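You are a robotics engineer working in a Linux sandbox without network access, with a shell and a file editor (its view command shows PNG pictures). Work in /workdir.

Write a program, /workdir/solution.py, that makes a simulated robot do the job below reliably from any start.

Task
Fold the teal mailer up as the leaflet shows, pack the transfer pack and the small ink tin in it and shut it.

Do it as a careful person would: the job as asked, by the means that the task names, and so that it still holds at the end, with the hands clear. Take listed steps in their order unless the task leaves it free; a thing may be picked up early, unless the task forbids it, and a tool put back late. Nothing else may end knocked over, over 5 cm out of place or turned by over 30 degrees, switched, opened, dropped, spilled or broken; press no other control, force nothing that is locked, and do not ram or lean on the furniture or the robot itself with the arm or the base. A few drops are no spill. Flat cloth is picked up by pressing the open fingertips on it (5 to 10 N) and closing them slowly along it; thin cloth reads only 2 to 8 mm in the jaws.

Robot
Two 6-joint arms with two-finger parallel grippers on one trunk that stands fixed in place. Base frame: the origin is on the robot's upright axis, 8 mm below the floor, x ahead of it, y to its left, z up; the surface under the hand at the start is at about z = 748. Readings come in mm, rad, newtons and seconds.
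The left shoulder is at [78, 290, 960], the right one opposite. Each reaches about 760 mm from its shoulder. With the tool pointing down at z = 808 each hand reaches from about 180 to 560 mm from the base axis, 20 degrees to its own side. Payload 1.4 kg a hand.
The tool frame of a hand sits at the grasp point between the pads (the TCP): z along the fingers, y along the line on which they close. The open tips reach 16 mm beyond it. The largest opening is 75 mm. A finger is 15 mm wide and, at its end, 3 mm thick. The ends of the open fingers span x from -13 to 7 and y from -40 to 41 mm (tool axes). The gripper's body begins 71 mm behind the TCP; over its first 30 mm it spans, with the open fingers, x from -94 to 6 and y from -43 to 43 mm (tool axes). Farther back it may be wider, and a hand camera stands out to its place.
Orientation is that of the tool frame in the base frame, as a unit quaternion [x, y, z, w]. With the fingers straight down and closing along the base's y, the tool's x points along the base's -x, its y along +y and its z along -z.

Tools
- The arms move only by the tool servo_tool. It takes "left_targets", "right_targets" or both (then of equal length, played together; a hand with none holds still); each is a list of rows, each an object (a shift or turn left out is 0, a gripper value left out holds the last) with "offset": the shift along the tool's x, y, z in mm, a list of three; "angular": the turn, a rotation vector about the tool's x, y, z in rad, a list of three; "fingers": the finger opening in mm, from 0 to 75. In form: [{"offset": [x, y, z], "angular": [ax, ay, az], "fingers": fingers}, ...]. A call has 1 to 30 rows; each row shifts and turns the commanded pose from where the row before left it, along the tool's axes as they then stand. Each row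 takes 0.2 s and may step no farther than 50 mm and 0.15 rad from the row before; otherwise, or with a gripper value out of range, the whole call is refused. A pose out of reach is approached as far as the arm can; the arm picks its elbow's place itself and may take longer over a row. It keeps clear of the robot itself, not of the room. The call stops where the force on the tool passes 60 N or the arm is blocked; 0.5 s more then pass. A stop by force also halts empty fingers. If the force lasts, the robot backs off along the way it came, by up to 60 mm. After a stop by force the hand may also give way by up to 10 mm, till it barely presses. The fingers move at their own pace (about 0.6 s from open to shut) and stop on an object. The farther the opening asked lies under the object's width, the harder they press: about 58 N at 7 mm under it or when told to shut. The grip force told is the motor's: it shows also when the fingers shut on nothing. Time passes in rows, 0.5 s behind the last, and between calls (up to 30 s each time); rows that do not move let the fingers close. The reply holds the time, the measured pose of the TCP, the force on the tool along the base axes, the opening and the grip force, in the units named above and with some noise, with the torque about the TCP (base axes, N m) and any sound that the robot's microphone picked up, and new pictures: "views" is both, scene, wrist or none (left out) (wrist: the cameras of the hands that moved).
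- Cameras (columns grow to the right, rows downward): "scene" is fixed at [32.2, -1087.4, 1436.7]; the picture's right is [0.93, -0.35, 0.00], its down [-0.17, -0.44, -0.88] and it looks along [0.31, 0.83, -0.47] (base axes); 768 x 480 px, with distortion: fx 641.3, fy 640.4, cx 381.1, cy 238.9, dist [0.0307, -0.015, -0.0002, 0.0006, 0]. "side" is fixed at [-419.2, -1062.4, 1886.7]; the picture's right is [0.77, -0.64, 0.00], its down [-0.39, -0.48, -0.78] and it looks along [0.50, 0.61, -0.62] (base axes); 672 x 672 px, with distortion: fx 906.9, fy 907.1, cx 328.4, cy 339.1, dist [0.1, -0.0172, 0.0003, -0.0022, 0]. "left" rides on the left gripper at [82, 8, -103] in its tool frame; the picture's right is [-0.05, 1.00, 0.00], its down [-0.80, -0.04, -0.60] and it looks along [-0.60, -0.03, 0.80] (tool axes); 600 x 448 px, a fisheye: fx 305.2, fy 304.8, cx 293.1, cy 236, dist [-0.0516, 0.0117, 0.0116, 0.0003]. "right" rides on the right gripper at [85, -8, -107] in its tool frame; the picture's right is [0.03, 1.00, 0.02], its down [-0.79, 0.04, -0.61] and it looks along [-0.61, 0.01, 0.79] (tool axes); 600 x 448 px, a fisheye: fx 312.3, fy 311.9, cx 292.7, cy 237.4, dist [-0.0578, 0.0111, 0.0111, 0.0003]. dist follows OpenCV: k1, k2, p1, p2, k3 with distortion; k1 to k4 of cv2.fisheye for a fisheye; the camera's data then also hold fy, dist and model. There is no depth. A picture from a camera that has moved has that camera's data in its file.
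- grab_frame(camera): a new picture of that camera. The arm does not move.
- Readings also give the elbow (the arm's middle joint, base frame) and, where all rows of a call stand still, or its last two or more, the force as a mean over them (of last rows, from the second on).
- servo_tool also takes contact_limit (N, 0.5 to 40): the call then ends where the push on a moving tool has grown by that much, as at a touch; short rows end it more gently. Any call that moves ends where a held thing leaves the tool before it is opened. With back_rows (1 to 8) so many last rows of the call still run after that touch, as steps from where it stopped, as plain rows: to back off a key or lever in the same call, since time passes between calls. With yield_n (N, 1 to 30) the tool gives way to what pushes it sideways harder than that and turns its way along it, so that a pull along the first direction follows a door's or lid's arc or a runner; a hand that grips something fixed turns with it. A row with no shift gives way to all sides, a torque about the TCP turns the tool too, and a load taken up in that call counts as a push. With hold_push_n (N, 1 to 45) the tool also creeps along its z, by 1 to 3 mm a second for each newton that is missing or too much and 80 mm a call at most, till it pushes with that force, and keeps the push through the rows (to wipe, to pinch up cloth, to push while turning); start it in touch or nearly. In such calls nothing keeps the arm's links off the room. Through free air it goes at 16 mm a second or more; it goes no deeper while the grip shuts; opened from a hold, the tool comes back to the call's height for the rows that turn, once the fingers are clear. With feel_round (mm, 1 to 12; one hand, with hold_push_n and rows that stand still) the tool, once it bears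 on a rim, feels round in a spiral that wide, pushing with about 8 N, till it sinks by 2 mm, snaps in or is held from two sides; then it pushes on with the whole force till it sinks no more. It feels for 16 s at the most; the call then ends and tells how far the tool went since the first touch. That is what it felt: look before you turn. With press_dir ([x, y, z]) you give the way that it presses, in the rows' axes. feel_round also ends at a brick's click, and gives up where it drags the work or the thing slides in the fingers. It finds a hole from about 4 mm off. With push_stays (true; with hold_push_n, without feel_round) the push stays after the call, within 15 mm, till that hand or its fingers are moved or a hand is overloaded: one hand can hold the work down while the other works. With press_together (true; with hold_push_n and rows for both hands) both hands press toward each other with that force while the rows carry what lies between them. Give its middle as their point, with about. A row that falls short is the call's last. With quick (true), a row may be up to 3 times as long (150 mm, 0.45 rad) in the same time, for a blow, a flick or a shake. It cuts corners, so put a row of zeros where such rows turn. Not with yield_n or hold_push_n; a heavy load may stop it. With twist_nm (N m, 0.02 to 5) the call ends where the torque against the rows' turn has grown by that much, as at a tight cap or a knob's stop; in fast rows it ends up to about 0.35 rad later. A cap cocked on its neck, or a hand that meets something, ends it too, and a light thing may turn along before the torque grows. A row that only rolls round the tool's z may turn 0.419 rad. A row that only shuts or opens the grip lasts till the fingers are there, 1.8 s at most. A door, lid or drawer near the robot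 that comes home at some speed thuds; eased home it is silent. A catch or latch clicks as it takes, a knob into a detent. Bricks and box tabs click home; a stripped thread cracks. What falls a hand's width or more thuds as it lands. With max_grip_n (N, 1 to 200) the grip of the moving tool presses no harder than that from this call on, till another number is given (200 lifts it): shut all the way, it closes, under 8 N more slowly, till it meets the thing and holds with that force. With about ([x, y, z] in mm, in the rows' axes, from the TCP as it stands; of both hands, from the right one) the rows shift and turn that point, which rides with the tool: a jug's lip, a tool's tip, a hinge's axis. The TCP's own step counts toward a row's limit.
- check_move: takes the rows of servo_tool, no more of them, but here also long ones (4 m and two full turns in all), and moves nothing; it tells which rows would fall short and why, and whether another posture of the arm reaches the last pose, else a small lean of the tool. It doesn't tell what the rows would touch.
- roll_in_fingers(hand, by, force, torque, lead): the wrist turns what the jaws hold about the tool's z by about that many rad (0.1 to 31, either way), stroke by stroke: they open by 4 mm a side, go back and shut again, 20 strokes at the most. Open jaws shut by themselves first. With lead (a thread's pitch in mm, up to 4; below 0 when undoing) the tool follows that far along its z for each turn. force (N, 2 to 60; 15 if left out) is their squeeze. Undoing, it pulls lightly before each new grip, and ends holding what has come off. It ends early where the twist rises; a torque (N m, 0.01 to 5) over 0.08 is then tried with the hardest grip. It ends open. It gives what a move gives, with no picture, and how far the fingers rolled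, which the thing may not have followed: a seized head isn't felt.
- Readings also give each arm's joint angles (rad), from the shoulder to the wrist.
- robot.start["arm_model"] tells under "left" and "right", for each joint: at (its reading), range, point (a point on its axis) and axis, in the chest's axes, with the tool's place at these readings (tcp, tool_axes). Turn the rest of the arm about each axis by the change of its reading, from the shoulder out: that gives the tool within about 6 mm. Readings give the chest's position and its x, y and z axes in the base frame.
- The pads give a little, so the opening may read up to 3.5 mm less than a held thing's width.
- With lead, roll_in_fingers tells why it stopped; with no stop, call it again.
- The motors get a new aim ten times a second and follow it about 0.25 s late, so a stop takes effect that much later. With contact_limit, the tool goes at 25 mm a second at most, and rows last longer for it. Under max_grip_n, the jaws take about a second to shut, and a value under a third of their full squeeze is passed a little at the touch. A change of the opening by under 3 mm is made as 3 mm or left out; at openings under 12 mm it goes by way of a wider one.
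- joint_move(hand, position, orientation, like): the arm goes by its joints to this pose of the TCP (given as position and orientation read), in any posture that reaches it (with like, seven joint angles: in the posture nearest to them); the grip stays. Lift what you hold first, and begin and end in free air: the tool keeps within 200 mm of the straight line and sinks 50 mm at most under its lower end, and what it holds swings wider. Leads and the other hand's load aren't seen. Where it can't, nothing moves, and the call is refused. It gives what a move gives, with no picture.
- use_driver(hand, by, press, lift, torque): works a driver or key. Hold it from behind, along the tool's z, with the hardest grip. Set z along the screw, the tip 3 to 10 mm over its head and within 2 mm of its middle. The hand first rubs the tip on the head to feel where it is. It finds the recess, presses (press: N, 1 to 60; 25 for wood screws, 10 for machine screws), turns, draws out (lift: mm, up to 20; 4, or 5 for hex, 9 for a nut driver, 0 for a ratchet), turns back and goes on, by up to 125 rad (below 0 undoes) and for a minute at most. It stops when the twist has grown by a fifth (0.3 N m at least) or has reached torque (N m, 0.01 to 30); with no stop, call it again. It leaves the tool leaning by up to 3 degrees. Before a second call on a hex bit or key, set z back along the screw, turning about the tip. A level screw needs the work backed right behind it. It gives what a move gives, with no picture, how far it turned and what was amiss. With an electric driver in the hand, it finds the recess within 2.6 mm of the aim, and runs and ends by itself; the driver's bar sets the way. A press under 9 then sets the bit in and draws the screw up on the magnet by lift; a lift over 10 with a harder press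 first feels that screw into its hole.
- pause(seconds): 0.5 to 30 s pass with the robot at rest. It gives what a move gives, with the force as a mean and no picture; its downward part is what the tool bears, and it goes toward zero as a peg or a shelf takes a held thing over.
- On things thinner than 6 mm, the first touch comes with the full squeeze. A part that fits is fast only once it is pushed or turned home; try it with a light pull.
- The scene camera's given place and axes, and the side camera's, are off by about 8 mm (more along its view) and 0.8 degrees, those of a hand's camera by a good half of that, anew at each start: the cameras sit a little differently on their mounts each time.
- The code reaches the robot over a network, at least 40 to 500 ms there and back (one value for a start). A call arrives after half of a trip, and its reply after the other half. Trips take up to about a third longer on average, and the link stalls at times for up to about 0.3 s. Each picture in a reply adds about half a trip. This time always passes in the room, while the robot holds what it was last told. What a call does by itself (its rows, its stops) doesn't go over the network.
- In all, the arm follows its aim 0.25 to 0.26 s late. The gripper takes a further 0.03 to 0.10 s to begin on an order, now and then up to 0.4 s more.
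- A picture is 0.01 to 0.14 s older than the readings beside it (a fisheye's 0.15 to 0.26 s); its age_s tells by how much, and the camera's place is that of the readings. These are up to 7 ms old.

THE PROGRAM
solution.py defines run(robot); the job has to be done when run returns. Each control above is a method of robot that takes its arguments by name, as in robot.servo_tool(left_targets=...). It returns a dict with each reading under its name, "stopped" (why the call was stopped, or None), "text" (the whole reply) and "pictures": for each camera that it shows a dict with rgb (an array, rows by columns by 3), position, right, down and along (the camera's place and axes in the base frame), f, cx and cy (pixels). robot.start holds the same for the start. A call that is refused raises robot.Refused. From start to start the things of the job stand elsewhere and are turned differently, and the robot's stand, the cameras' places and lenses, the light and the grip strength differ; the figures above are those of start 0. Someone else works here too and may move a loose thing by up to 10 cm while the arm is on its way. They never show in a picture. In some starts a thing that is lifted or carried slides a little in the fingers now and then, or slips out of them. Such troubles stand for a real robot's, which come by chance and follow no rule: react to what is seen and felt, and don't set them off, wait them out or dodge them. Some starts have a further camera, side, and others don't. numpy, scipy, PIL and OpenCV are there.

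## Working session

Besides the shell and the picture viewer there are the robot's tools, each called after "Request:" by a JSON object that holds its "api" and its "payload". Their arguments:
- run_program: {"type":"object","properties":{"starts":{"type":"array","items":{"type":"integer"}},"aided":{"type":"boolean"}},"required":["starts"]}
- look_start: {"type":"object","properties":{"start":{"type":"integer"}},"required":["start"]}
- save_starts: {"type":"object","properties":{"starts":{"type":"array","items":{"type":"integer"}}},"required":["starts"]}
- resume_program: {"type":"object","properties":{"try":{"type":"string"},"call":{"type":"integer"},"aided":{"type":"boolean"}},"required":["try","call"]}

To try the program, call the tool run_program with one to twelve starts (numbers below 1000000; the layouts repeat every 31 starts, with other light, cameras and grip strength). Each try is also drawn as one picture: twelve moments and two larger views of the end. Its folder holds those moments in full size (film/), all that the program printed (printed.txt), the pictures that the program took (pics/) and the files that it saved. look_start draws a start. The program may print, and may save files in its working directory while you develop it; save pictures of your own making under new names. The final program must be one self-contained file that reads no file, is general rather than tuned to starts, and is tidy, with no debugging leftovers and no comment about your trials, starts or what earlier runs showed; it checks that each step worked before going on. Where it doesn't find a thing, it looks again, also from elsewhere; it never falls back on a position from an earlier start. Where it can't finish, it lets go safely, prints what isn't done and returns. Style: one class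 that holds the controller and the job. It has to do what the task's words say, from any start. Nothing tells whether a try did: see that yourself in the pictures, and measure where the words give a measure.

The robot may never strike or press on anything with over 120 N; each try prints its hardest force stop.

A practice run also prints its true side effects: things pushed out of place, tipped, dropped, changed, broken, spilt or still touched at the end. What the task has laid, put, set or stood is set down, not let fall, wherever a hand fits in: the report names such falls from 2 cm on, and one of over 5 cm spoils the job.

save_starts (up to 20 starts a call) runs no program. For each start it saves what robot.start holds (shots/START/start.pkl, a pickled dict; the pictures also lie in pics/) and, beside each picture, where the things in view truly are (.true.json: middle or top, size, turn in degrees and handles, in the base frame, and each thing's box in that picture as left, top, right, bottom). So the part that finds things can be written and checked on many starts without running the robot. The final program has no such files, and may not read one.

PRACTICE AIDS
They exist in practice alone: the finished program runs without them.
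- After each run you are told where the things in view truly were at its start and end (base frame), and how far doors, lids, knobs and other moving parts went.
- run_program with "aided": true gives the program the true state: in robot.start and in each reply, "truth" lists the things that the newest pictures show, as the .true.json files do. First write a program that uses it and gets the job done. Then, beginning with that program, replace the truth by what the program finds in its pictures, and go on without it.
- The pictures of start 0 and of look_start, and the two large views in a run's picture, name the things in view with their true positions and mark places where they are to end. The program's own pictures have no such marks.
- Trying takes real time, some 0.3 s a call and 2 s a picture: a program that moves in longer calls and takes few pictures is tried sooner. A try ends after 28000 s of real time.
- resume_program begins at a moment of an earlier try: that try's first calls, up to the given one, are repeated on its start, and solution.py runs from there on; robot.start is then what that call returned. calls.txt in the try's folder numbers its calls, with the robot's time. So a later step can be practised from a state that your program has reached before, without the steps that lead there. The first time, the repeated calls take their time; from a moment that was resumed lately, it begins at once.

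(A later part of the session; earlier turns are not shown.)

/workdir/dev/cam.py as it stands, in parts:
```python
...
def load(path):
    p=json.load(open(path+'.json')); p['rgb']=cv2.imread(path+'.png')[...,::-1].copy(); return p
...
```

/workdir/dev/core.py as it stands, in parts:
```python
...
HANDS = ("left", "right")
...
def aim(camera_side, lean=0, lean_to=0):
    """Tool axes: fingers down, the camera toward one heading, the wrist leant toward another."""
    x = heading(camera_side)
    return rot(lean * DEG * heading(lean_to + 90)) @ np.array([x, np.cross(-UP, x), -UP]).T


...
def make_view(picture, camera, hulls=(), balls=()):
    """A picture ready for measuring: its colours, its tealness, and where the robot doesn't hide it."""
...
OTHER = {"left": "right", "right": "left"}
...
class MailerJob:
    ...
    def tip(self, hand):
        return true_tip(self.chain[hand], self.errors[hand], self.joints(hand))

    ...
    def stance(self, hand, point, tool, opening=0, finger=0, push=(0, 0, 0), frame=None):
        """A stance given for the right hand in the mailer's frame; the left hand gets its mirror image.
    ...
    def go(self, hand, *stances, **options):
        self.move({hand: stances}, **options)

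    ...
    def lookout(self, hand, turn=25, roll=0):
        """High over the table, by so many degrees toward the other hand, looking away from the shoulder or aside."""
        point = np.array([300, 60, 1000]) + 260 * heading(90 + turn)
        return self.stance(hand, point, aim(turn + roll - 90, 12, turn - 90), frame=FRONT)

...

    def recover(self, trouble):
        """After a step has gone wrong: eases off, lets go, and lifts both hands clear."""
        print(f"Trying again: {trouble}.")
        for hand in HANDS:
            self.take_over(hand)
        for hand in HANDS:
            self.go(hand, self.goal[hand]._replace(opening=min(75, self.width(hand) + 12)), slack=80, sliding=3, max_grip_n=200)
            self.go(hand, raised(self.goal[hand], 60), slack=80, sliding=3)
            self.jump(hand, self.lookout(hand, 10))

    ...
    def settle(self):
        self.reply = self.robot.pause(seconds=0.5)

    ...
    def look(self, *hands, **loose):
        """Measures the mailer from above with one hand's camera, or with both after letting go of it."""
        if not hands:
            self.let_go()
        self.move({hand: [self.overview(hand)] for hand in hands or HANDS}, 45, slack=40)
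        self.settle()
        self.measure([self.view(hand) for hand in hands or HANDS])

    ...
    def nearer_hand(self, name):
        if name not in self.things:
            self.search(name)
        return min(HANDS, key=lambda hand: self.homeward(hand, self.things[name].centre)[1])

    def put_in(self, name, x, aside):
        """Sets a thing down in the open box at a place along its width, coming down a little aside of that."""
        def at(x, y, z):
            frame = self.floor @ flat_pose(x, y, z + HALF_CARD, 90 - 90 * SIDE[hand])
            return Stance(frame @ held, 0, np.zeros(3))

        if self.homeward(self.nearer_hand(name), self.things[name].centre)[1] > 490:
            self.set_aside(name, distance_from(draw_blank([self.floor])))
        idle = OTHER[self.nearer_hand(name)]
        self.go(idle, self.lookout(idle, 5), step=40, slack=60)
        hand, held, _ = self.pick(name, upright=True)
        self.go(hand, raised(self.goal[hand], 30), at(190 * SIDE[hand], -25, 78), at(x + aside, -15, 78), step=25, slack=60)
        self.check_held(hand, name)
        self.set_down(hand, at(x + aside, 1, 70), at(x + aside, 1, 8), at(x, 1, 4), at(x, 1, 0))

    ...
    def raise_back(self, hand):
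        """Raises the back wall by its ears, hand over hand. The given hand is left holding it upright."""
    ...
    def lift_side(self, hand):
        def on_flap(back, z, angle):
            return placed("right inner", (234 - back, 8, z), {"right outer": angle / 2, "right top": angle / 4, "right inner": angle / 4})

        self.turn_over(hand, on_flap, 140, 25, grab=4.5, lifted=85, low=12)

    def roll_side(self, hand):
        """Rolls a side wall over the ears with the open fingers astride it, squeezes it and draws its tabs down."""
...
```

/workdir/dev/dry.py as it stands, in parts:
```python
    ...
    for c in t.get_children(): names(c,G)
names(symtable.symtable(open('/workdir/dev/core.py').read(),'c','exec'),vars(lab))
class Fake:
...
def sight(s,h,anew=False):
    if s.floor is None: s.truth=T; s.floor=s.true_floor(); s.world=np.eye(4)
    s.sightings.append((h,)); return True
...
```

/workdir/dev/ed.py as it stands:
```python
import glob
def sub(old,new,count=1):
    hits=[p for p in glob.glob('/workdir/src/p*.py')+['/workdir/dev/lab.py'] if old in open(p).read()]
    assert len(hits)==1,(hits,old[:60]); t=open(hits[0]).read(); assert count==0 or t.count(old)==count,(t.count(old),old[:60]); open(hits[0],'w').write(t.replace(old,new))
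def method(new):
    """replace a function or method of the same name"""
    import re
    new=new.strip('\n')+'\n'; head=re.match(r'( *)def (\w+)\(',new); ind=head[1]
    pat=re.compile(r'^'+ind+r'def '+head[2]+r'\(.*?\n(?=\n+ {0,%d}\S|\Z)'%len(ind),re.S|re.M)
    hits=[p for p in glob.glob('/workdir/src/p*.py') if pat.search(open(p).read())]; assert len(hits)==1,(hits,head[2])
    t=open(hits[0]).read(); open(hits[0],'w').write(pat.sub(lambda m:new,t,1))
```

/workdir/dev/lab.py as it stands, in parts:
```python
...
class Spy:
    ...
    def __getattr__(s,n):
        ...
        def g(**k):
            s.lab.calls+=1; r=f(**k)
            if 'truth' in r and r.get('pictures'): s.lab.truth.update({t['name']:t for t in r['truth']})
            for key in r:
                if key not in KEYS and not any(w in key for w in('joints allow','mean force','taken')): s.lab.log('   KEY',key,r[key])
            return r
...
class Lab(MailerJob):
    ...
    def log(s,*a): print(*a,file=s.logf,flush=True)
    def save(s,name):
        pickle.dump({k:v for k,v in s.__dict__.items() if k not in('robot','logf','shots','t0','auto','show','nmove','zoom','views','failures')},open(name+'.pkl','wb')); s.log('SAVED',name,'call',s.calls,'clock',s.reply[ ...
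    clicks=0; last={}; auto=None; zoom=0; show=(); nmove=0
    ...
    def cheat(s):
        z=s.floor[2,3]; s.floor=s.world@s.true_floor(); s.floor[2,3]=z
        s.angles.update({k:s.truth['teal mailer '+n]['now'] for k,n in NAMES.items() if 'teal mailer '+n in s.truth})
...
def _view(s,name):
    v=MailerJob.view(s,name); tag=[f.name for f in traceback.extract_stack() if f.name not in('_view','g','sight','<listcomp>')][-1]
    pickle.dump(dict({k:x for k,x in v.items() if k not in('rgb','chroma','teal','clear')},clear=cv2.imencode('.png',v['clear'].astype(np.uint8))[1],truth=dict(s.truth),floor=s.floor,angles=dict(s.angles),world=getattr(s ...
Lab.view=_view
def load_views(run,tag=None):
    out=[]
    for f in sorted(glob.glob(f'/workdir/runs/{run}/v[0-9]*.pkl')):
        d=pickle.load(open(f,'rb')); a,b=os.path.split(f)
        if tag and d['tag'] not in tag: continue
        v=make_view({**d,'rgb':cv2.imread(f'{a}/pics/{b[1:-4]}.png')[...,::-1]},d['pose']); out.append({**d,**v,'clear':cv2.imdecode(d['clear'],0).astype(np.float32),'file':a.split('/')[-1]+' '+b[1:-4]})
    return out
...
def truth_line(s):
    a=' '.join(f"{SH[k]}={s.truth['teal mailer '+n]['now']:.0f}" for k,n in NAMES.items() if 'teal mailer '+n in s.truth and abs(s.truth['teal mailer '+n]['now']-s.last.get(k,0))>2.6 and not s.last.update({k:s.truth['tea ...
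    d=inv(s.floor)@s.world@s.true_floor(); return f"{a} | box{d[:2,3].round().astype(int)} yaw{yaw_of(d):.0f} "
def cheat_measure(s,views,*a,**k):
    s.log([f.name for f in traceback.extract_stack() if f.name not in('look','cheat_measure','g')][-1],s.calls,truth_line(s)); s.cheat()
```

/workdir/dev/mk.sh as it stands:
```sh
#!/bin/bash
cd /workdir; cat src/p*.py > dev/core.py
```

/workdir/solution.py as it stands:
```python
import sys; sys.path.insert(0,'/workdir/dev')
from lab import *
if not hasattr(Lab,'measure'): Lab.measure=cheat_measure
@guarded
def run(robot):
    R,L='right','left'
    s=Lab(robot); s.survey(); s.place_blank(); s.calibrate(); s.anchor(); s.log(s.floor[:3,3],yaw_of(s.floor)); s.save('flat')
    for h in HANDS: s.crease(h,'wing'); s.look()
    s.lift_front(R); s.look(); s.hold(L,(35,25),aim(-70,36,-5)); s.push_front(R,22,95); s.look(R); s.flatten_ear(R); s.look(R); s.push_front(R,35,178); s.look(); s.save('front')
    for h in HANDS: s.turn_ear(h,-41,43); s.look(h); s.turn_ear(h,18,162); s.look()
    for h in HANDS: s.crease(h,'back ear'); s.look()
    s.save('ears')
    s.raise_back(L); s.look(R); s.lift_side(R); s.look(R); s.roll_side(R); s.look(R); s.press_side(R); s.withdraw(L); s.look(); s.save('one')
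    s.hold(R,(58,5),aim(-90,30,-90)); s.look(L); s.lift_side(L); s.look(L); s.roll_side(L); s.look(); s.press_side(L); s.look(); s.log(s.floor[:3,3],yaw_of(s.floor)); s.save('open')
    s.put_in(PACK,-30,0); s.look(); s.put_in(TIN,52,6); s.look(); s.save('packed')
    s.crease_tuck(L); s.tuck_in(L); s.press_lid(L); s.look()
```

Request:
{"api": "run_program", "payload": {"starts": [5], "aided": true}}

```text
start 5: the program ran to its end; ended at 101 s after 63 calls; force stops 0; side effects: none; picture: runs/064_start5/film.png
truly, at the start (base frame, mm): teal mailer middle [382.0, 22.0, 749.0], turned -63.0 degrees; transfer pack middle [348.0, 388.0, 756.0], turned -78.0 degrees; teal mailer inside top [386.0, 23.0, 751.0], turned -63.0 degrees; small ink tin middle [290.0, -232.0, 757.0], turned 47.0 degrees; teal mailer right front ear middle [358.0, -133.0, 749.0], turned to -0.0 degrees (shut 90.0, open 0.0); teal mailer front wall middle [300.0, -20.0, 749.0], turned to 0.0 degrees (shut 90.0, open 0.0); teal mailer left back ear middle [407.0, 177.0, 749.0], turned to 0.0 degrees (shut 90.0, open 0.0); teal mailer left inner wall middle [290.0, 204.0, 749.0], turned to 0.0 degrees (shut 90.0, open 0.0); teal mailer left wall top middle [306.0, 173.0, 749.0], turned to 0.0 degrees (shut 90.0, open 0.0); teal mailer left outer wall middle [322.0, 142.0, 749.0], turned to 0.0 degrees (shut 90.0, open 0.0); teal mailer right outer wall middle [443.0, -99.0, 749.0], turned to 0.0 degrees (shut 90.0, open 0.0); teal mailer left lid wing middle [496.0, 208.0, 749.0], turned to 0.0 degrees (shut 90.0, open 0.0); teal mailer right wall top middle [459.0, -130.0, 749.0], turned to 0.0 degrees (shut 90.0, open 0.0); teal mailer right inner wall middle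 [474.0, -161.0, 749.0], turned to 0.0 degrees (shut 90.0, open 0.0); teal mailer left front ear middle [243.0, 94.0, 749.0], turned to -0.0 degrees (shut 90.0, open 0.0); teal mailer right back ear middle [522.0, -51.0, 749.0], turned to 0.0 degrees (shut 90.0, open 0.0)
truly, at the end (base frame, mm): teal mailer middle [387.0, -9.0, 749.0], turned -87.0 degrees; transfer pack middle [348.0, 388.0, 756.0], turned -78.0 degrees; teal mailer inside top [391.0, -8.0, 751.0], turned -87.0 degrees; small ink tin middle [307.0, -330.0, 757.0], turned 22.0 degrees; teal mailer left outer wall middle [380.0, 126.0, 749.0], turned to 0.0 degrees (shut 90.0, open 0.0); teal mailer back wall middle [480.0, -4.0, 749.0], turned to -0.0 degrees (shut 90.0, open 0.0); teal mailer left back ear middle [472.0, 123.0, 749.0], turned to 0.0 degrees (shut 90.0, open 0.0); teal mailer left wall top middle [379.0, 161.0, 749.0], turned to 0.0 degrees (shut 90.0, open 0.0); teal mailer front wall middle [295.0, -13.0, 749.0], turned to 0.0 degrees (shut 90.0, open 0.0); teal mailer left front ear middle [289.0, 114.0, 749.0], turned to 0.0 degrees (shut 90.0, open 0.0); teal mailer left inner wall middle [377.0, 195.0, 749.0], turned to 0.0 degrees (shut 90.0, open 0.0); teal mailer left lid wing middle [567.0, 116.0, 749.0], turned to 0.0 degrees (shut 90.0, open 0.0); teal mailer lid middle [572.0, 1.0, 749.0], turned to 0.0 degrees (shut 90.0, open 0.0); teal mailer right outer wall middle [394.0, -143.0, 749.0], turned to -0.0 degrees (shut 90.0, open 0.0); teal mailer right back ear middle [485.0, -131.0, 749.0], turned to 0.0 degrees (shut 90.0, open 0.0); teal mailer right front ear middle [302.0, -140.0, 749.0], turned to -0.0 degrees (shut 90.0, open 0.0)
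truly, parts that move: teal mailer right front ear turns from 90 (shut) to 0 (open) degrees: -0 at the start, -0 to -0 on the way, -0 at the end; teal mailer front wall turns from 90 (shut) to 0 (open) degrees: 0 at the start, 0 to 0 on the way, 0 at the end; teal mailer left back ear turns from 90 (shut) to 0 (open) degrees: 0 at the start, 0 to 0.1 on the way, 0 at the end; teal mailer left inner wall turns from 90 (shut) to 0 (open) degrees: 0 at the start, 0 to 0 on the way, 0 at the end; teal mailer left wall top turns from 90 (shut) to 0 (open) degrees: 0 at the start, 0 to 0 on the way, 0 at the end; teal mailer left outer wall turns from 90 (shut) to 0 (open) degrees: 0 at the start, 0 to 0 on the way, 0 at the end; teal mailer right outer wall turns from 90 (shut) to 0 (open) degrees: 0 at the start, 0 to 0 on the way, -0 at the end; teal mailer left lid wing turns from 90 (shut) to 0 (open) degrees: 0 at the start, 0 to 0 on the way, 0 at the end
RuntimeError("a move was cut short (['left hand out of reach, approached as far as the arm can: row 10 (row 10: the arm would meet the other arm; short by 4.0 mm and 0.07 rad)'])") '' [('run', 7), ('calibrate', 921)]
```

```bash
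cd /workdir && ./L 1
```

```text
064_start5
 KEY left hand out of reach, approached as far as the arm can row 10 (row 10: the arm would meet the other arm; short by 4.0 mm and 0.07 rad)
RuntimeError("a move was cut short (['left hand out of reach, approached as far as the arm can: row 10 (row 10: the arm would meet the other arm; short by 4.0 mm and 0.07 rad)'])") '' [('run', 7), ('calibrate', 921)]
```

```bash
cd /workdir && sed -n 919,924p dev/core.py; tail -32 runs/064_start5/calls.txt | cut -c1-110; python3 dev/dry.py 5 2>&1 | head -20 | cut -c1-150
```

```text
        for hand in HANDS:
            for point, tool in postures:
                self.go(hand, self.stance(hand, point, aim(*tool)))
                self.settle()
                self.sight(hand)
            self.go(hand, self.lookout(hand, 0))
32 48.9 s grab_frame
33 49.6 s grab_frame
34 52.2 s servo_tool
35 53.5 s pause
36 53.8 s grab_frame
37 54.5 s grab_frame
38 56.0 s servo_tool
39 61.7 s servo_tool
40 64.3 s servo_tool
41 65.5 s pause
42 65.8 s grab_frame
43 66.5 s grab_frame
44 69.6 s servo_tool
45 70.9 s pause
46 71.1 s grab_frame
47 71.8 s grab_frame
48 73.5 s servo_tool
49 78.0 s servo_tool
50 80.8 s servo_tool
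51 82.1 s pause
52 82.4 s grab_frame
53 83.2 s grab_frame
54 86.9 s servo_tool
55 88.2 s pause
56 88.5 s grab_frame
57 91.2 s servo_tool
58 92.5 s pause
59 92.8 s grab_frame
60 95.5 s servo_tool
61 96.8 s pause
62 97.1 s grab_frame
63 100.5 s servo_tool
5 lift_front:1190 SHELF
push_front>bend>braced:1126 card 5 right cam right front ear
look>let_go:1114 card 2 left cam left front ear
crease>hold:1109 card 1 left rail left back ear
crease>turn_over>bend>braced:1126 card 1 left rail left back ear
crease>turn_over>unbend>braced:1126 card 1 left rail left back ear
look>let_go:1114 card 1 left rail left back ear
raise_back>lay_lid_back:1251 card -14 left rail tuck
raise_back>lay_lid_back:1251 card -25 right rail tuck
roll_side>braced:1126 card 5 right rail right wing
roll_side:1287 card 1 right rail right wing
roll_side>withdraw:1303 card 1 right rail right wing
roll_side>withdraw:1304 card 1 right rail right wing
hold:1108 card 1 right rail right wing
hold:1109 card 1 right rail right wing
lift_side>turn_over>bend>braced:1126 card 1 right rail right wing
lift_side>turn_over>unbend>braced:1126 card 1 right rail right wing
roll_side>braced:1126 card 1 right rail right wing
roll_side:1287 card 1 left rail left wing
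roll_side>withdraw:1303 card 1 left rail left wing
```

```bash
cd /workdir && cat > /tmp/e.py <<'EOF'
import sys; sys.path.insert(0,'/workdir/dev')
from ed import *
sub("""        for hand in HANDS:
            for point, tool in postures:
                self.go(hand, self.stance(hand, point, aim(*tool)))
                self.settle()
                self.sight(hand)
            self.go(hand, self.lookout(hand, 0))""","""        for hand in HANDS:
            self.park(OTHER[hand])
            for point, tool in postures:
                self.go(hand, self.stance(hand, point, aim(*tool)), slack=40)
                self.settle()
                self.sight(hand)""")
sub("""        idle = OTHER[self.nearer_hand(name)]
        self.go(idle, self.lookout(idle, 5), step=40, slack=60)
""","""        self.park(OTHER[self.nearer_hand(name)])
""")
sub("""    def recover(self, trouble):""","""    def park(self, hand):
        self.go(hand, self.lookout(hand, 0), slack=80)

    def recover(self, trouble):""")
EOF
python3 /tmp/e.py; python3 dev/dry.py 5 2>&1 | grep -v card | cut -c1-200
```

```text
5 lift_front:1192 SHELF
dry done
```

Request:
{"api": "run_program", "payload": {"starts": [5], "aided": true}}

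```text
start 5: the program ran to its end; ended at 822 s after 420 calls; force stops 0; side effects: none; picture: runs/065_start5/film.png
truly, at the start (base frame, mm): teal mailer middle [382.0, 22.0, 749.0], turned -63.0 degrees; transfer pack middle [348.0, 388.0, 756.0], turned -78.0 degrees; teal mailer inside top [386.0, 23.0, 751.0], turned -63.0 degrees; small ink tin middle [290.0, -232.0, 757.0], turned 47.0 degrees; teal mailer right front ear middle [358.0, -133.0, 749.0], turned to -0.0 degrees (shut 90.0, open 0.0); teal mailer front wall middle [300.0, -20.0, 749.0], turned to 0.0 degrees (shut 90.0, open 0.0); teal mailer left back ear middle [407.0, 177.0, 749.0], turned to 0.0 degrees (shut 90.0, open 0.0); teal mailer left inner wall middle [290.0, 204.0, 749.0], turned to 0.0 degrees (shut 90.0, open 0.0); teal mailer left wall top middle [306.0, 173.0, 749.0], turned to 0.0 degrees (shut 90.0, open 0.0); teal mailer left outer wall middle [322.0, 142.0, 749.0], turned to 0.0 degrees (shut 90.0, open 0.0); teal mailer right outer wall middle [443.0, -99.0, 749.0], turned to 0.0 degrees (shut 90.0, open 0.0); teal mailer left lid wing middle [496.0, 208.0, 749.0], turned to 0.0 degrees (shut 90.0, open 0.0); teal mailer right wall top middle [459.0, -130.0, 749.0], turned to 0.0 degrees (shut 90.0, open 0.0); teal mailer right inner wall middle [474.0, -161.0, 749.0], turned to 0.0 degrees (shut 90.0, open 0.0); teal mailer left front ear middle [243.0, 94.0, 749.0], turned to -0.0 degrees (shut 90.0, open 0.0); teal mailer right back ear middle [522.0, -51.0, 749.0], turned to 0.0 degrees (shut 90.0, open 0.0)
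truly, at the end (base frame, mm): teal mailer middle [396.0, 2.0, 749.0], turned -85.0 degrees; transfer pack middle [392.0, 31.0, 759.0], turned -85.0 degrees; teal mailer inside top [400.0, 2.0, 751.0], turned -85.0 degrees; small ink tin middle [401.0, -58.0, 760.0], turned 122.0 degrees; teal mailer right inner wall middle [407.0, -115.0, 819.0], turned to 48.5 degrees (shut 90.0, open 0.0); teal mailer left inner wall middle [386.0, 116.0, 817.0], turned to 71.7 degrees (shut 90.0, open 0.0); teal mailer left wall top middle [383.0, 144.0, 802.0], turned to 34.2 degrees (shut 90.0, open 0.0); teal mailer right wall top middle [410.0, -142.0, 800.0], turned to 52.2 degrees (shut 90.0, open 0.0); teal mailer left front ear middle [351.0, 100.0, 781.0], turned to 85.9 degrees (shut 90.0, open 0.0); teal mailer right front ear middle [370.0, -104.0, 781.0], turned to 84.1 degrees (shut 90.0, open 0.0); teal mailer left outer wall middle [385.0, 124.0, 774.0], turned to 50.9 degrees (shut 90.0, open 0.0); teal mailer right outer wall middle [408.0, -122.0, 773.0], turned to 48.6 degrees (shut 90.0, open 0.0); teal mailer left back ear middle [459.0, 109.0, 788.0], turned to 87.7 degrees (shut 90.0, open 0.0); teal mailer right back ear middle [478.0, -89.0, 788.0], turned to 94.5 degrees (shut 90.0, open 0.0); teal mailer front wall middle [333.0, -4.0, 780.0], turned to 86.8 degrees (shut 90.0, open 0.0); teal mailer left lid wing middle [564.0, 108.0, 803.0], turned to 95.2 degrees (shut 90.0, open 0.0)
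truly, parts that move: teal mailer right front ear turns from 90 (shut) to 0 (open) degrees: -0 at the start, -72.7 to 160.7 on the way, 84.1 at the end; teal mailer front wall turns from 90 (shut) to 0 (open) degrees: 0 at the start, 0 to 159.5 on the way, 86.8 at the end; teal mailer left back ear turns from 90 (shut) to 0 (open) degrees: 0 at the start, 0 to 172 on the way, 87.7 at the end; teal mailer left inner wall turns from 90 (shut) to 0 (open) degrees: 0 at the start, 0 to 124.6 on the way, 71.7 at the end; teal mailer left wall top turns from 90 (shut) to 0 (open) degrees: 0 at the start, 0 to 60.5 on the way, 34.2 at the end; teal mailer left outer wall turns from 90 (shut) to 0 (open) degrees: 0 at the start, 0 to 91.6 on the way, 50.9 at the end; teal mailer right outer wall turns from 90 (shut) to 0 (open) degrees: 0 at the start, -3 to 90.4 on the way, 48.6 at the end; teal mailer left lid wing turns from 90 (shut) to 0 (open) degrees: 0 at the start, 0 to 172 on the way, 95.2 at the end
```

```bash
cd /workdir && ./L 1
```

```text
065_start5
[374 6.1 750.4] -88.33592316316643
SAVED flat call 103 clock 166.8 real 116
crease 108 | box[0 0] 
run 125 | box[0 0] 
crease 130 Lw=96 | box[0 0] 
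run 147 | box[0 0] 
lift_front 152 | box[0 0] 
run 162 F=23 Rfe=34 | box[0 0] 
run 174 F=48 | box[0 0] 
run 180 F=38 Rfe=11 | box[0 0] 
run 197 F=88 Lfe=-36 Rfe=-36 | box[0 0] 
SAVED front call 197 clock 337.6 real 272
run 205 Lfe=7 Rw=94 | box[0 0] 
run 216 Lfe=86 | box[0 0] 
run 224 Rfe=7 | box[0 0] 
run 235 Rfe=86 | box[1 0] 
crease 240 | box[-1 0] 
run 257 Lbe=95 | box[0 0] 
crease 262 | box[0 0] 
run 279 Rbe=94 | box[0 0] 
SAVED ears call 279 clock 510.1 real 423
run 294 B=87 lid=-38 Lbe=88 Rbe=89 | box[-3 1] yaw1 
run 307 Rt=12 | box[0 1] yaw1 
run 320 Rt=52 Ri=48 | box[1 -1] 
run 328 B=37 Ro=48 | box[0 2] 
SAVED one call 328 clock 619.7 real 585
run 333 Ro=45 Rt=56 Ri=52 | box[2 3] yaw2 
run 346 Lbe=92 Lo=44 Lt=7 | box[0 1] 
run 361 B=33 Lbe=84 Lo=51 Lt=34 Li=72 Rt=52 Ri=48 | box[0 1] 
run 367 Lbe=88 | box[0 0] 
[382 6.2 750.4] -84.33592316316643
SAVED open call 367 clock 702.0 real 685
run 383 | box[1 -1] 
run 399 Ro=49 | box[0 0] 
SAVED packed call 399 clock 764.2 real 727
tuck_in 412 Rbe=96 Rt=61 Ri=56 | box[0 0] 
run 420 Rt=52 Ri=48 | box[-1 -1] 
```

View /workdir/runs/065_start5/film.png

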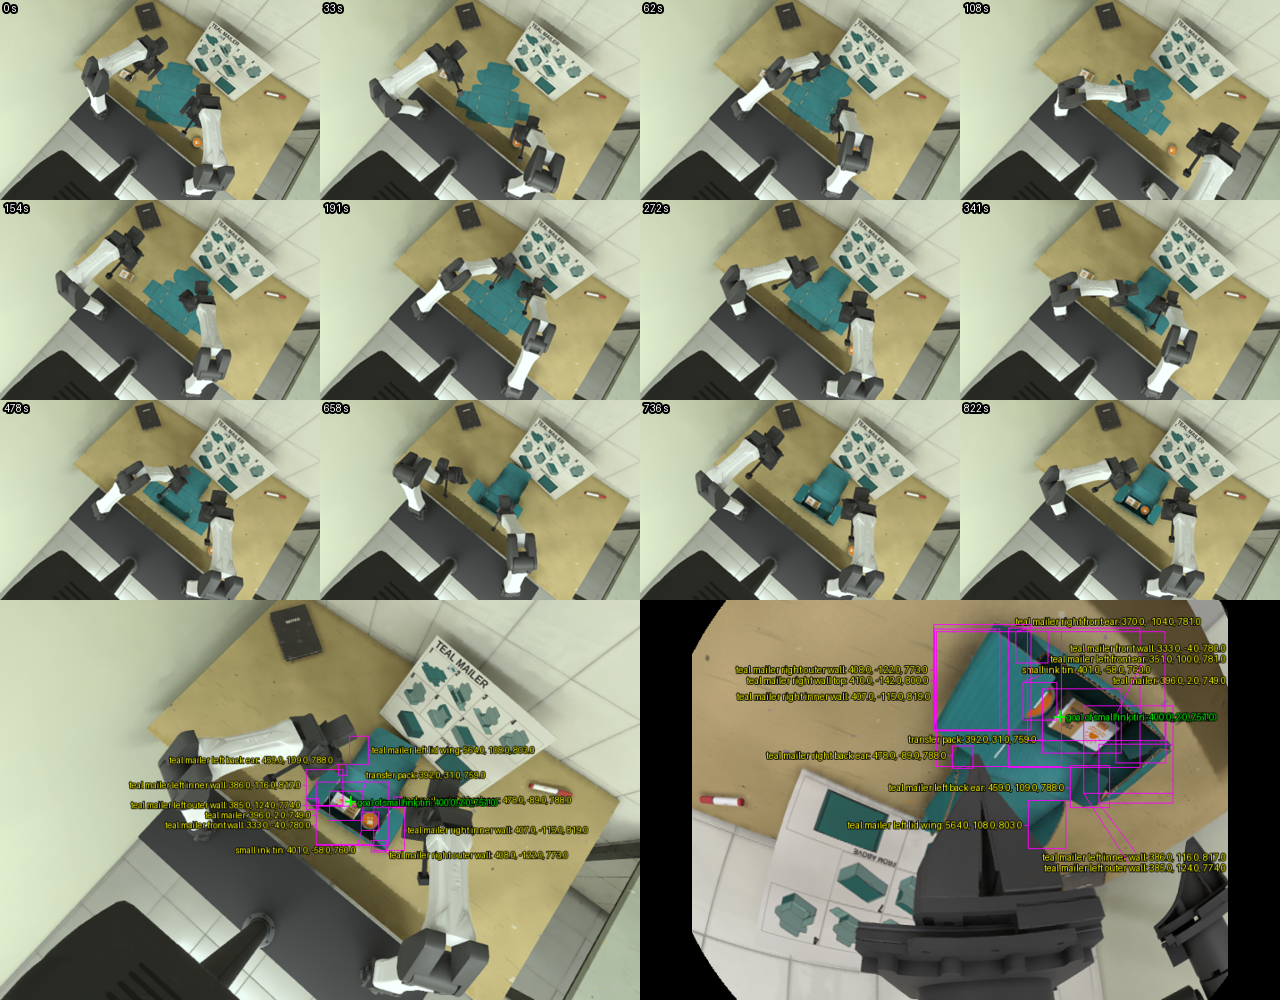

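```bash
cd /workdir && sed -n 294,330p runs/065_start5/calls.txt | cut -c1-140; ls runs/065_start5/pics | tail -50 | tr '\n' ' '; ls runs/065_start5/v*.pkl | tail -5
```

```text
294 546.4 s grab_frame
295 549.4 s servo_tool
296 551.0 s servo_tool
297 556.4 s servo_tool
298 557.7 s servo_tool
299 559.7 s servo_tool
300 561.5 s servo_tool
301 563.1 s servo_tool
302 564.8 s servo_tool
303 567.2 s servo_tool
304 568.4 s servo_tool
305 570.4 s servo_tool
306 571.6 s pause
307 571.9 s grab_frame
308 575.8 s servo_tool
309 579.2 s servo_tool
310 582.7 s servo_tool
311 584.6 s servo_tool
312 586.8 s servo_tool
313 589.6 s servo_tool
314 592.9 s servo_tool
315 595.6 s servo_tool
316 598.0 s servo_tool
317 600.2 s servo_tool
318 602.4 s servo_tool
319 603.7 s pause
320 603.9 s grab_frame
321 607.3 s servo_tool
322 611.9 s servo_tool
323 613.4 s servo_tool
324 615.4 s servo_tool
325 618.4 s servo_tool
326 619.7 s pause
327 620.0 s grab_frame
328 620.5 s grab_frame
329 623.2 s servo_tool
330 625.9 s servo_tool
297_left.json 297_left.png 298_right.json 298_right.png 304_right.json 304_right.png 321_left.json 321_left.png 322_right.json 322_right.png 338_right.json 338_right.png 352_right.json 352_right.png 366_right.json 366_right.png 373_left.json 373_left.png 374_right.json 374_right.png 380_left.json 380_left.png 393_left.json 393_left.png 408_left.json 408_left.png 409_right.json 409_right.png 415_left.json 415_left.png 416_right.json 416_right.png 420_left.json 420_left.png 431_left.json 431_left.png 432_right.json 432_right.png 437_right.json 437_right.png 448_left.json 448_left.png 449_right.json 449_right.png 463_left.json 463_left.png 471_left.json 471_left.png 472_right.json 472_right.png runs/065_start5/v398_left.pkl
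runs/065_start5/v399_right.pkl
runs/065_start5/v412_left.pkl
runs/065_start5/v419_left.pkl
runs/065_start5/v420_right.pkl
```

```bash
cd /workdir && cat > /tmp/e.py <<'EOF'
import sys; sys.path.insert(0,'/workdir/dev')
from ed import *
sub("""    for f in sorted(glob.glob(f'/workdir/runs/{run}/v[0-9]*.pkl')):
        d=pickle.load(open(f,'rb')); a,b=os.path.split(f)
        if tag and d['tag'] not in tag: continue
        v=make_view({**d,'rgb':cv2.imread(f'{a}/pics/{b[1:-4]}.png')[...,::-1]},d['pose'])""","""    for k,f in enumerate(sorted(glob.glob(f'/workdir/runs/{run}/v[0-9]*.pkl'))):
        d=pickle.load(open(f,'rb')); a,b=os.path.split(f)
        if tag and d['tag'] not in tag: continue
        rgb=cv2.imdecode(d['png'],1) if 'png' in d else cv2.imread([p for p in sorted(glob.glob(f'{a}/pics/*.png')) if '/000' not in p][k])[...,::-1]
        v=make_view({**d,'rgb':rgb},d['pose'])""")
sub("""            if 'truth' in r and r.get('pictures')""","""            if r.get('pictures'): s.rgb=list(r['pictures'].values())[0]['rgb']
            if 'truth' in r and r.get('pictures')""")
sub("""tag=tag,tip=s.tip(name))""","""tag=tag,tip=s.tip(name),png=cv2.imencode('.png',s.robot.rgb)[1])""")
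sub("""s.calls,truth_line(s)); s.cheat()""","""s.calls,truth_line(s)); s.cheat(); s.save(f'c{s.calls}',0)""")
sub("def save(s,name):","def save(s,name,say=1):")
sub("s.log('SAVED',name,","say and s.log('SAVED',name,")
EOF
python3 /tmp/e.py; cp solution.py dev/whole.py; cat > solution.py <<'EOF'
import sys; sys.path.insert(0,'/workdir/dev')
from lab import *
if not hasattr(Lab,'measure'): Lab.measure=cheat_measure
@guarded
def run(robot):
    R,L='right','left'
    s=Lab(robot,'065*/ears')
    s.raise_back(L); s.look(R); s.lift_side(R); s.look(R); s.auto=('scene','right'); s.zoom=300; s.show=(2,3,4,5,6,8); s.roll_side(R); s.auto=None; s.look(R)
EOF
python3 dev/dry.py 5 2>&1 | grep -v card | cut -c1-200; cat runs/054*/log.txt | cut -c1-200 | tail -22
```

```text
dry done
1 roll_side | B=83 F=88 lid=-40 Lbe=88 Lfe=85 Lo=25 Lt=33 Rbe=90 Ro=90 Rt=73 Ri=106 Rw=95 | box[0 0 0] yaw0 tilt0 l[253  11  37] e[ 3  0 -1] f[-1  0  2] w50 g0 r[59  2  2] e[ 1 -3 -1] f[ 1 -4 25] w0 g
2 braced | Lbe=90 Lfe=90 Lo=90 Lt=67 Li=8 Lw=93 | box[0 0 0] yaw0 tilt0 l[86 -5 61] e[-1  0 -1] f[ 6 -2  4] w50 g0 r[56  0  2] e[-2 -5 -1] f[ 3 -4 24] w0 g46
3 braced | Lt=83 Li=82 | box[0 0 0] yaw0 tilt0 l[96  2 26] e[ 0 -7  1] f[ 2 -5  8] w20 g4 r[59  2  2] e[ 1 -3 -1] f[ 3 -4 23] w0 g46
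4 braced | Lt=69 Li=111 | box[1 0 0] yaw0 tilt0 l[101   2  26] e[ 1 -7  1] f[ 0 -1  7] w8 g58 r[59  2  1] e[ 1 -3 -2] f[-1 -4 25] w0 g45
5 roll_side |  | box[1 0 0] yaw0 tilt0 l[101  -3  18] e[  1 -13  -4] f[ 1 -9 27] w8 g58 r[59  2  1] e[ 1 -3 -2] f[-1 -4 24] w0 g46
   KEY heard click, click
6 roll_side | B=85 Lt=80 Li=101 | box[1 0 0] yaw0 tilt0 l[101  -2  17] e[  1 -13  -5] f[ 1 -6 26] w9 g13 r[59  2  1] e[ 1 -3 -2] f[ 1 -4 25] w0 g45
7 withdraw |  | box[1 0 0] yaw0 tilt0 l[102   3  25] e[ 2 -7  3] f[-1 -4  5] w9 g13 r[59  2  1] e[ 1 -3 -2] f[ 0 -4 26] w0 g45
8 withdraw | Rfe=90 Rt=75 | box[1 0 0] yaw0 tilt0 l[100 -19 107] e[ 0  0 -1] f[ 0  0 -2] w30 g0 r[59  2  1] e[ 1 -3 -2] f[ 1 -4 25] w0 g45
9 let_go | Ri=104 | box[1 0 0] yaw0 tilt0 l[100 -19 107] e[ 0  0 -1] f[ 0  1 -1] w30 g0 r[59  5 77] e[ 1  0 -1] f[ 1  0 -2] w0 g46
10 run |  | box[1 0 0] yaw0 tilt0 l[100 -19 107] e[ 0  0 -1] f[ 0  0 -2] w30 g0 r[130   0 108] e[ 0  0 -2] f[0 0 0] w0 g46
11 press_side |  | box[1 0 0] yaw0 tilt0 l[100  -6  74] e[0 2 0] f[0 0 2] w45 g0 r[130   0 108] e[ 0  0 -2] f[ 0 -3  0] w0 g46
12 press_side | Lt=88 Li=91 | box[1 1 0] yaw0 tilt0 l[102  -7 101] e[2 1 0] f[ 0  0 -2] w45 g0 r[130   0 108] e[ 0  0 -2] f[ 1 -2  0] w0 g46
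13 run |  | box[1 1 0] yaw0 tilt0 l[160   3 128] e[ 0  3 -2] f[ 0  1 -1] w60 g0 r[130   0 108] e[ 0  0 -2] f[ 1 -3  0] w0 g45
14 press_side |  | box[1 1 0] yaw0 tilt0 l[160   3 128] e[ 0  3 -2] f[-1  3 -1] w60 g0 r[98 -8 75] e[-2  0  1] f[-2  1  1] w44 g0
   KEY heard click, click
15 press_side | Rt=89 Ri=91 | box[1 0 0] yaw0 tilt0 l[160   3 128] e[ 0  3 -2] f[0 3 0] w60 g0 r[101  -8  99] e[ 1  0 -2] f[-1 -1  0] w44 g0
16 run |  | box[1 0 0] yaw0 tilt0 l[160   3 128] e[ 0  3 -2] f[-1  2  0] w60 g0 r[161   0 129] e[ 1  0 -1] f[-1  2  0] w60 g0
open |  | box[1 0 0] yaw0 tilt0 l[160   3 128] e[ 0  3 -2] f[-1  2  0] w60 g0 r[161   0 129] e[ 1  0 -1] f[-1  2  0] w60 g0
SAVED o call 325 clock 530.0 real 62
```

Request:
{"api": "resume_program", "payload": {"try": "065_start5", "call": 279, "aided": true}}

```text
start 5: the program ran to its end; ended at 614 s after 61 calls; force stops 0; side effects: order box left front ear is still touched; order box left back ear is still touched; picture: runs/066_start5/film.png
truly, at the start (base frame, mm): teal mailer middle [382.0, 22.0, 749.0], turned -63.0 degrees; transfer pack middle [348.0, 388.0, 756.0], turned -78.0 degrees; teal mailer inside top [386.0, 23.0, 751.0], turned -63.0 degrees; small ink tin middle [290.0, -232.0, 757.0], turned 47.0 degrees; teal mailer right front ear middle [358.0, -133.0, 749.0], turned to -0.0 degrees (shut 90.0, open 0.0); teal mailer front wall middle [300.0, -20.0, 749.0], turned to 0.0 degrees (shut 90.0, open 0.0); teal mailer left back ear middle [407.0, 177.0, 749.0], turned to 0.0 degrees (shut 90.0, open 0.0); teal mailer left inner wall middle [290.0, 204.0, 749.0], turned to 0.0 degrees (shut 90.0, open 0.0); teal mailer left wall top middle [306.0, 173.0, 749.0], turned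 to 0.0 degrees (shut 90.0, open 0.0); teal mailer left outer wall middle [322.0, 142.0, 749.0], turned to 0.0 degrees (shut 90.0, open 0.0); teal mailer right outer wall middle [443.0, -99.0, 749.0], turned to 0.0 degrees (shut 90.0, open 0.0); teal mailer left lid wing middle [496.0, 208.0, 749.0], turned to 0.0 degrees (shut 90.0, open 0.0); teal mailer right wall top middle [459.0, -130.0, 749.0], turned to 0.0 degrees (shut 90.0, open 0.0); teal mailer right inner wall middle [474.0, -161.0, 749.0], turned to 0.0 degrees (shut 90.0, open 0.0); teal mailer left front ear middle [243.0, 94.0, 749.0], turned to -0.0 degrees (shut 90.0, open 0.0); teal mailer right back ear middle [522.0, -51.0, 749.0], turned to 0.0 degrees (shut 90.0, open 0.0)
truly, at the end (base frame, mm): teal mailer middle [394.0, 5.0, 749.0], turned -86.0 degrees; transfer pack middle [348.0, 388.0, 756.0], turned -78.0 degrees; teal mailer inside top [398.0, 5.0, 751.0], turned -86.0 degrees; small ink tin middle [308.0, -330.0, 757.0], turned 22.0 degrees; teal mailer left back ear middle [424.0, 108.0, 781.0], turned to 88.4 degrees (shut 90.0, open 0.0); teal mailer left outer wall middle [385.0, 140.0, 750.0], turned to 0.8 degrees (shut 90.0, open 0.0); teal mailer left front ear middle [353.0, 105.0, 780.0], turned to 84.9 degrees (shut 90.0, open 0.0); teal mailer left wall top middle [383.0, 175.0, 750.0], turned to 0.7 degrees (shut 90.0, open 0.0); teal mailer left inner wall middle [381.0, 209.0, 751.0], turned to -0.0 degrees (shut 90.0, open 0.0); teal mailer back wall middle [458.0, 9.0, 781.0], turned to 85.7 degrees (shut 90.0, open 0.0); teal mailer left lid wing middle [476.0, 100.0, 873.0], turned to 95.3 degrees (shut 90.0, open 0.0); teal mailer front wall middle [332.0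, 1.0, 781.0], turned to 88.9 degrees (shut 90.0, open 0.0); teal mailer right inner wall middle [401.0, -107.0, 817.0], turned to 53.9 degrees (shut 90.0, open 0.0); teal mailer right wall top middle [403.0, -136.0, 802.0], turned to 52.7 degrees (shut 90.0, open 0.0); teal mailer right lid wing middle [488.0, -79.0, 874.0], turned to 94.4 degrees (shut 90.0, open 0.0); teal mailer lid middle [499.0, 12.0, 857.0], turned to -36.5 degrees (shut 90.0, open 0.0)
truly, parts that move: teal mailer right front ear turns from 90 (shut) to 0 (open) degrees: -0 at the start, -72.7 to 160.7 on the way, 89.5 at the end; teal mailer front wall turns from 90 (shut) to 0 (open) degrees: 0 at the start, 0 to 159.5 on the way, 88.9 at the end; teal mailer left back ear turns from 90 (shut) to 0 (open) degrees: 0 at the start, 0 to 172 on the way, 88.4 at the end; teal mailer left inner wall turns from 90 (shut) to 0 (open) degrees: 0 at the start, 0 to 0 on the way, -0 at the end; teal mailer left wall top turns from 90 (shut) to 0 (open) degrees: 0 at the start, 0 to 0.7 on the way, 0.7 at the end; teal mailer left outer wall turns from 90 (shut) to 0 (open) degrees: 0 at the start, 0 to 1.4 on the way, 0.8 at the end; teal mailer right outer wall turns from 90 (shut) to 0 (open) degrees: 0 at the start, -3 to 90.4 on the way, 89.2 at the end; teal mailer left lid wing turns from 90 (shut) to 0 (open) degrees: 0 at the start, 0 to 172 on the way, 95.3 at the end
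```

```bash
cd /workdir && ./L 1
```

```text
066_start5
run 294 B=86 F=89 lid=-36 Lbe=88 Lfe=84 Lw=95 Rbe=89 Rfe=86 Rw=94 | box[-3 3] yaw2 
run 307 Rt=14 | box[0 1] 
1 roll_side | Ro=44 | box[0 0 0] l[101 27 24] e[5 1 -4] f[-2 1 9] w2 g50 r[250 9 36] e[-1 -2 -2] f[0 0 2] w50
2 braced | Rbe=92 Rfe=92 Ro=90 Rt=68 Ri=10 | box[0 0 0] yaw1 l[99 26 24] e[3 0 -4] f[2 2 8] w2 g50 r[84 -9 59] e[-3 -3 -3] f[5 -3 4] w50 g1
3 braced | Rt=95 Ri=66 | box[-1 0 0] yaw1 l[101 27 24] e[4 1 -4] f[2 -1 11] w2 g50 r[93 -2 27] e[-3 -11 2] f[2 -6 8] w22 g15
4 braced | Rfe=90 Rt=87 Ri=77 | box[-1 0 0] yaw1 l[102 27 24] e[6 1 -4] f[0 1 10] w2 g50 r[95 -2 28] e[-5 -10 3] f[1 -4 10] w19 g45
5 roll_side | Rt=85 Ri=80 | box[-1 0 0] yaw1 l[102 27 24] e[6 1 -4] f[-1 1 8] w2 g50 r[97 -5 21] e[-3 -16 -1] f[1 -7 28] w18 g41
6 roll_side | Rbe=89 Rt=87 | box[-1 0 0] yaw1 l[102 27 24] e[6 1 -4] f[0 -1 11] w2 g50 r[95 -3 13] e[-5 -13 -9] f[-1 -3 22] w22 g12
7 roll_side | | box[-1 0 0] yaw1 l[102 27 24] e[6 1 -4] f[0 1 10] w2 g50 r[94 -3 1] e[-6 -14 -21] f[-3 3 14] w25 g5
8 roll_side | | box[-1 0 0] yaw1 l[102 27 24] e[6 1 -4] f[1 0 10] w2 g50 r[94 -3 0] e[-6 -14 -22] f[0 0 14] w24 g5
9 withdraw | | box[0 0 3] tilt1 l[101 27 24] e[5 1 -4] f[2 0 12] w2 g50 r[93 0 10] e[-7 -10 -12] f[-2 0 -6] w24 g3
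10 withdraw | Rt=76 Ri=95 | box[0 0 1] yaw1 l[101 27 24] e[5 1 -4] f[1 0 8] w2 g50 r[100 -21 108] e[0 -2 0] f[0 1 -2] w30
run 340 Rt=53 Ri=54 | box[0 0] yaw1 
```

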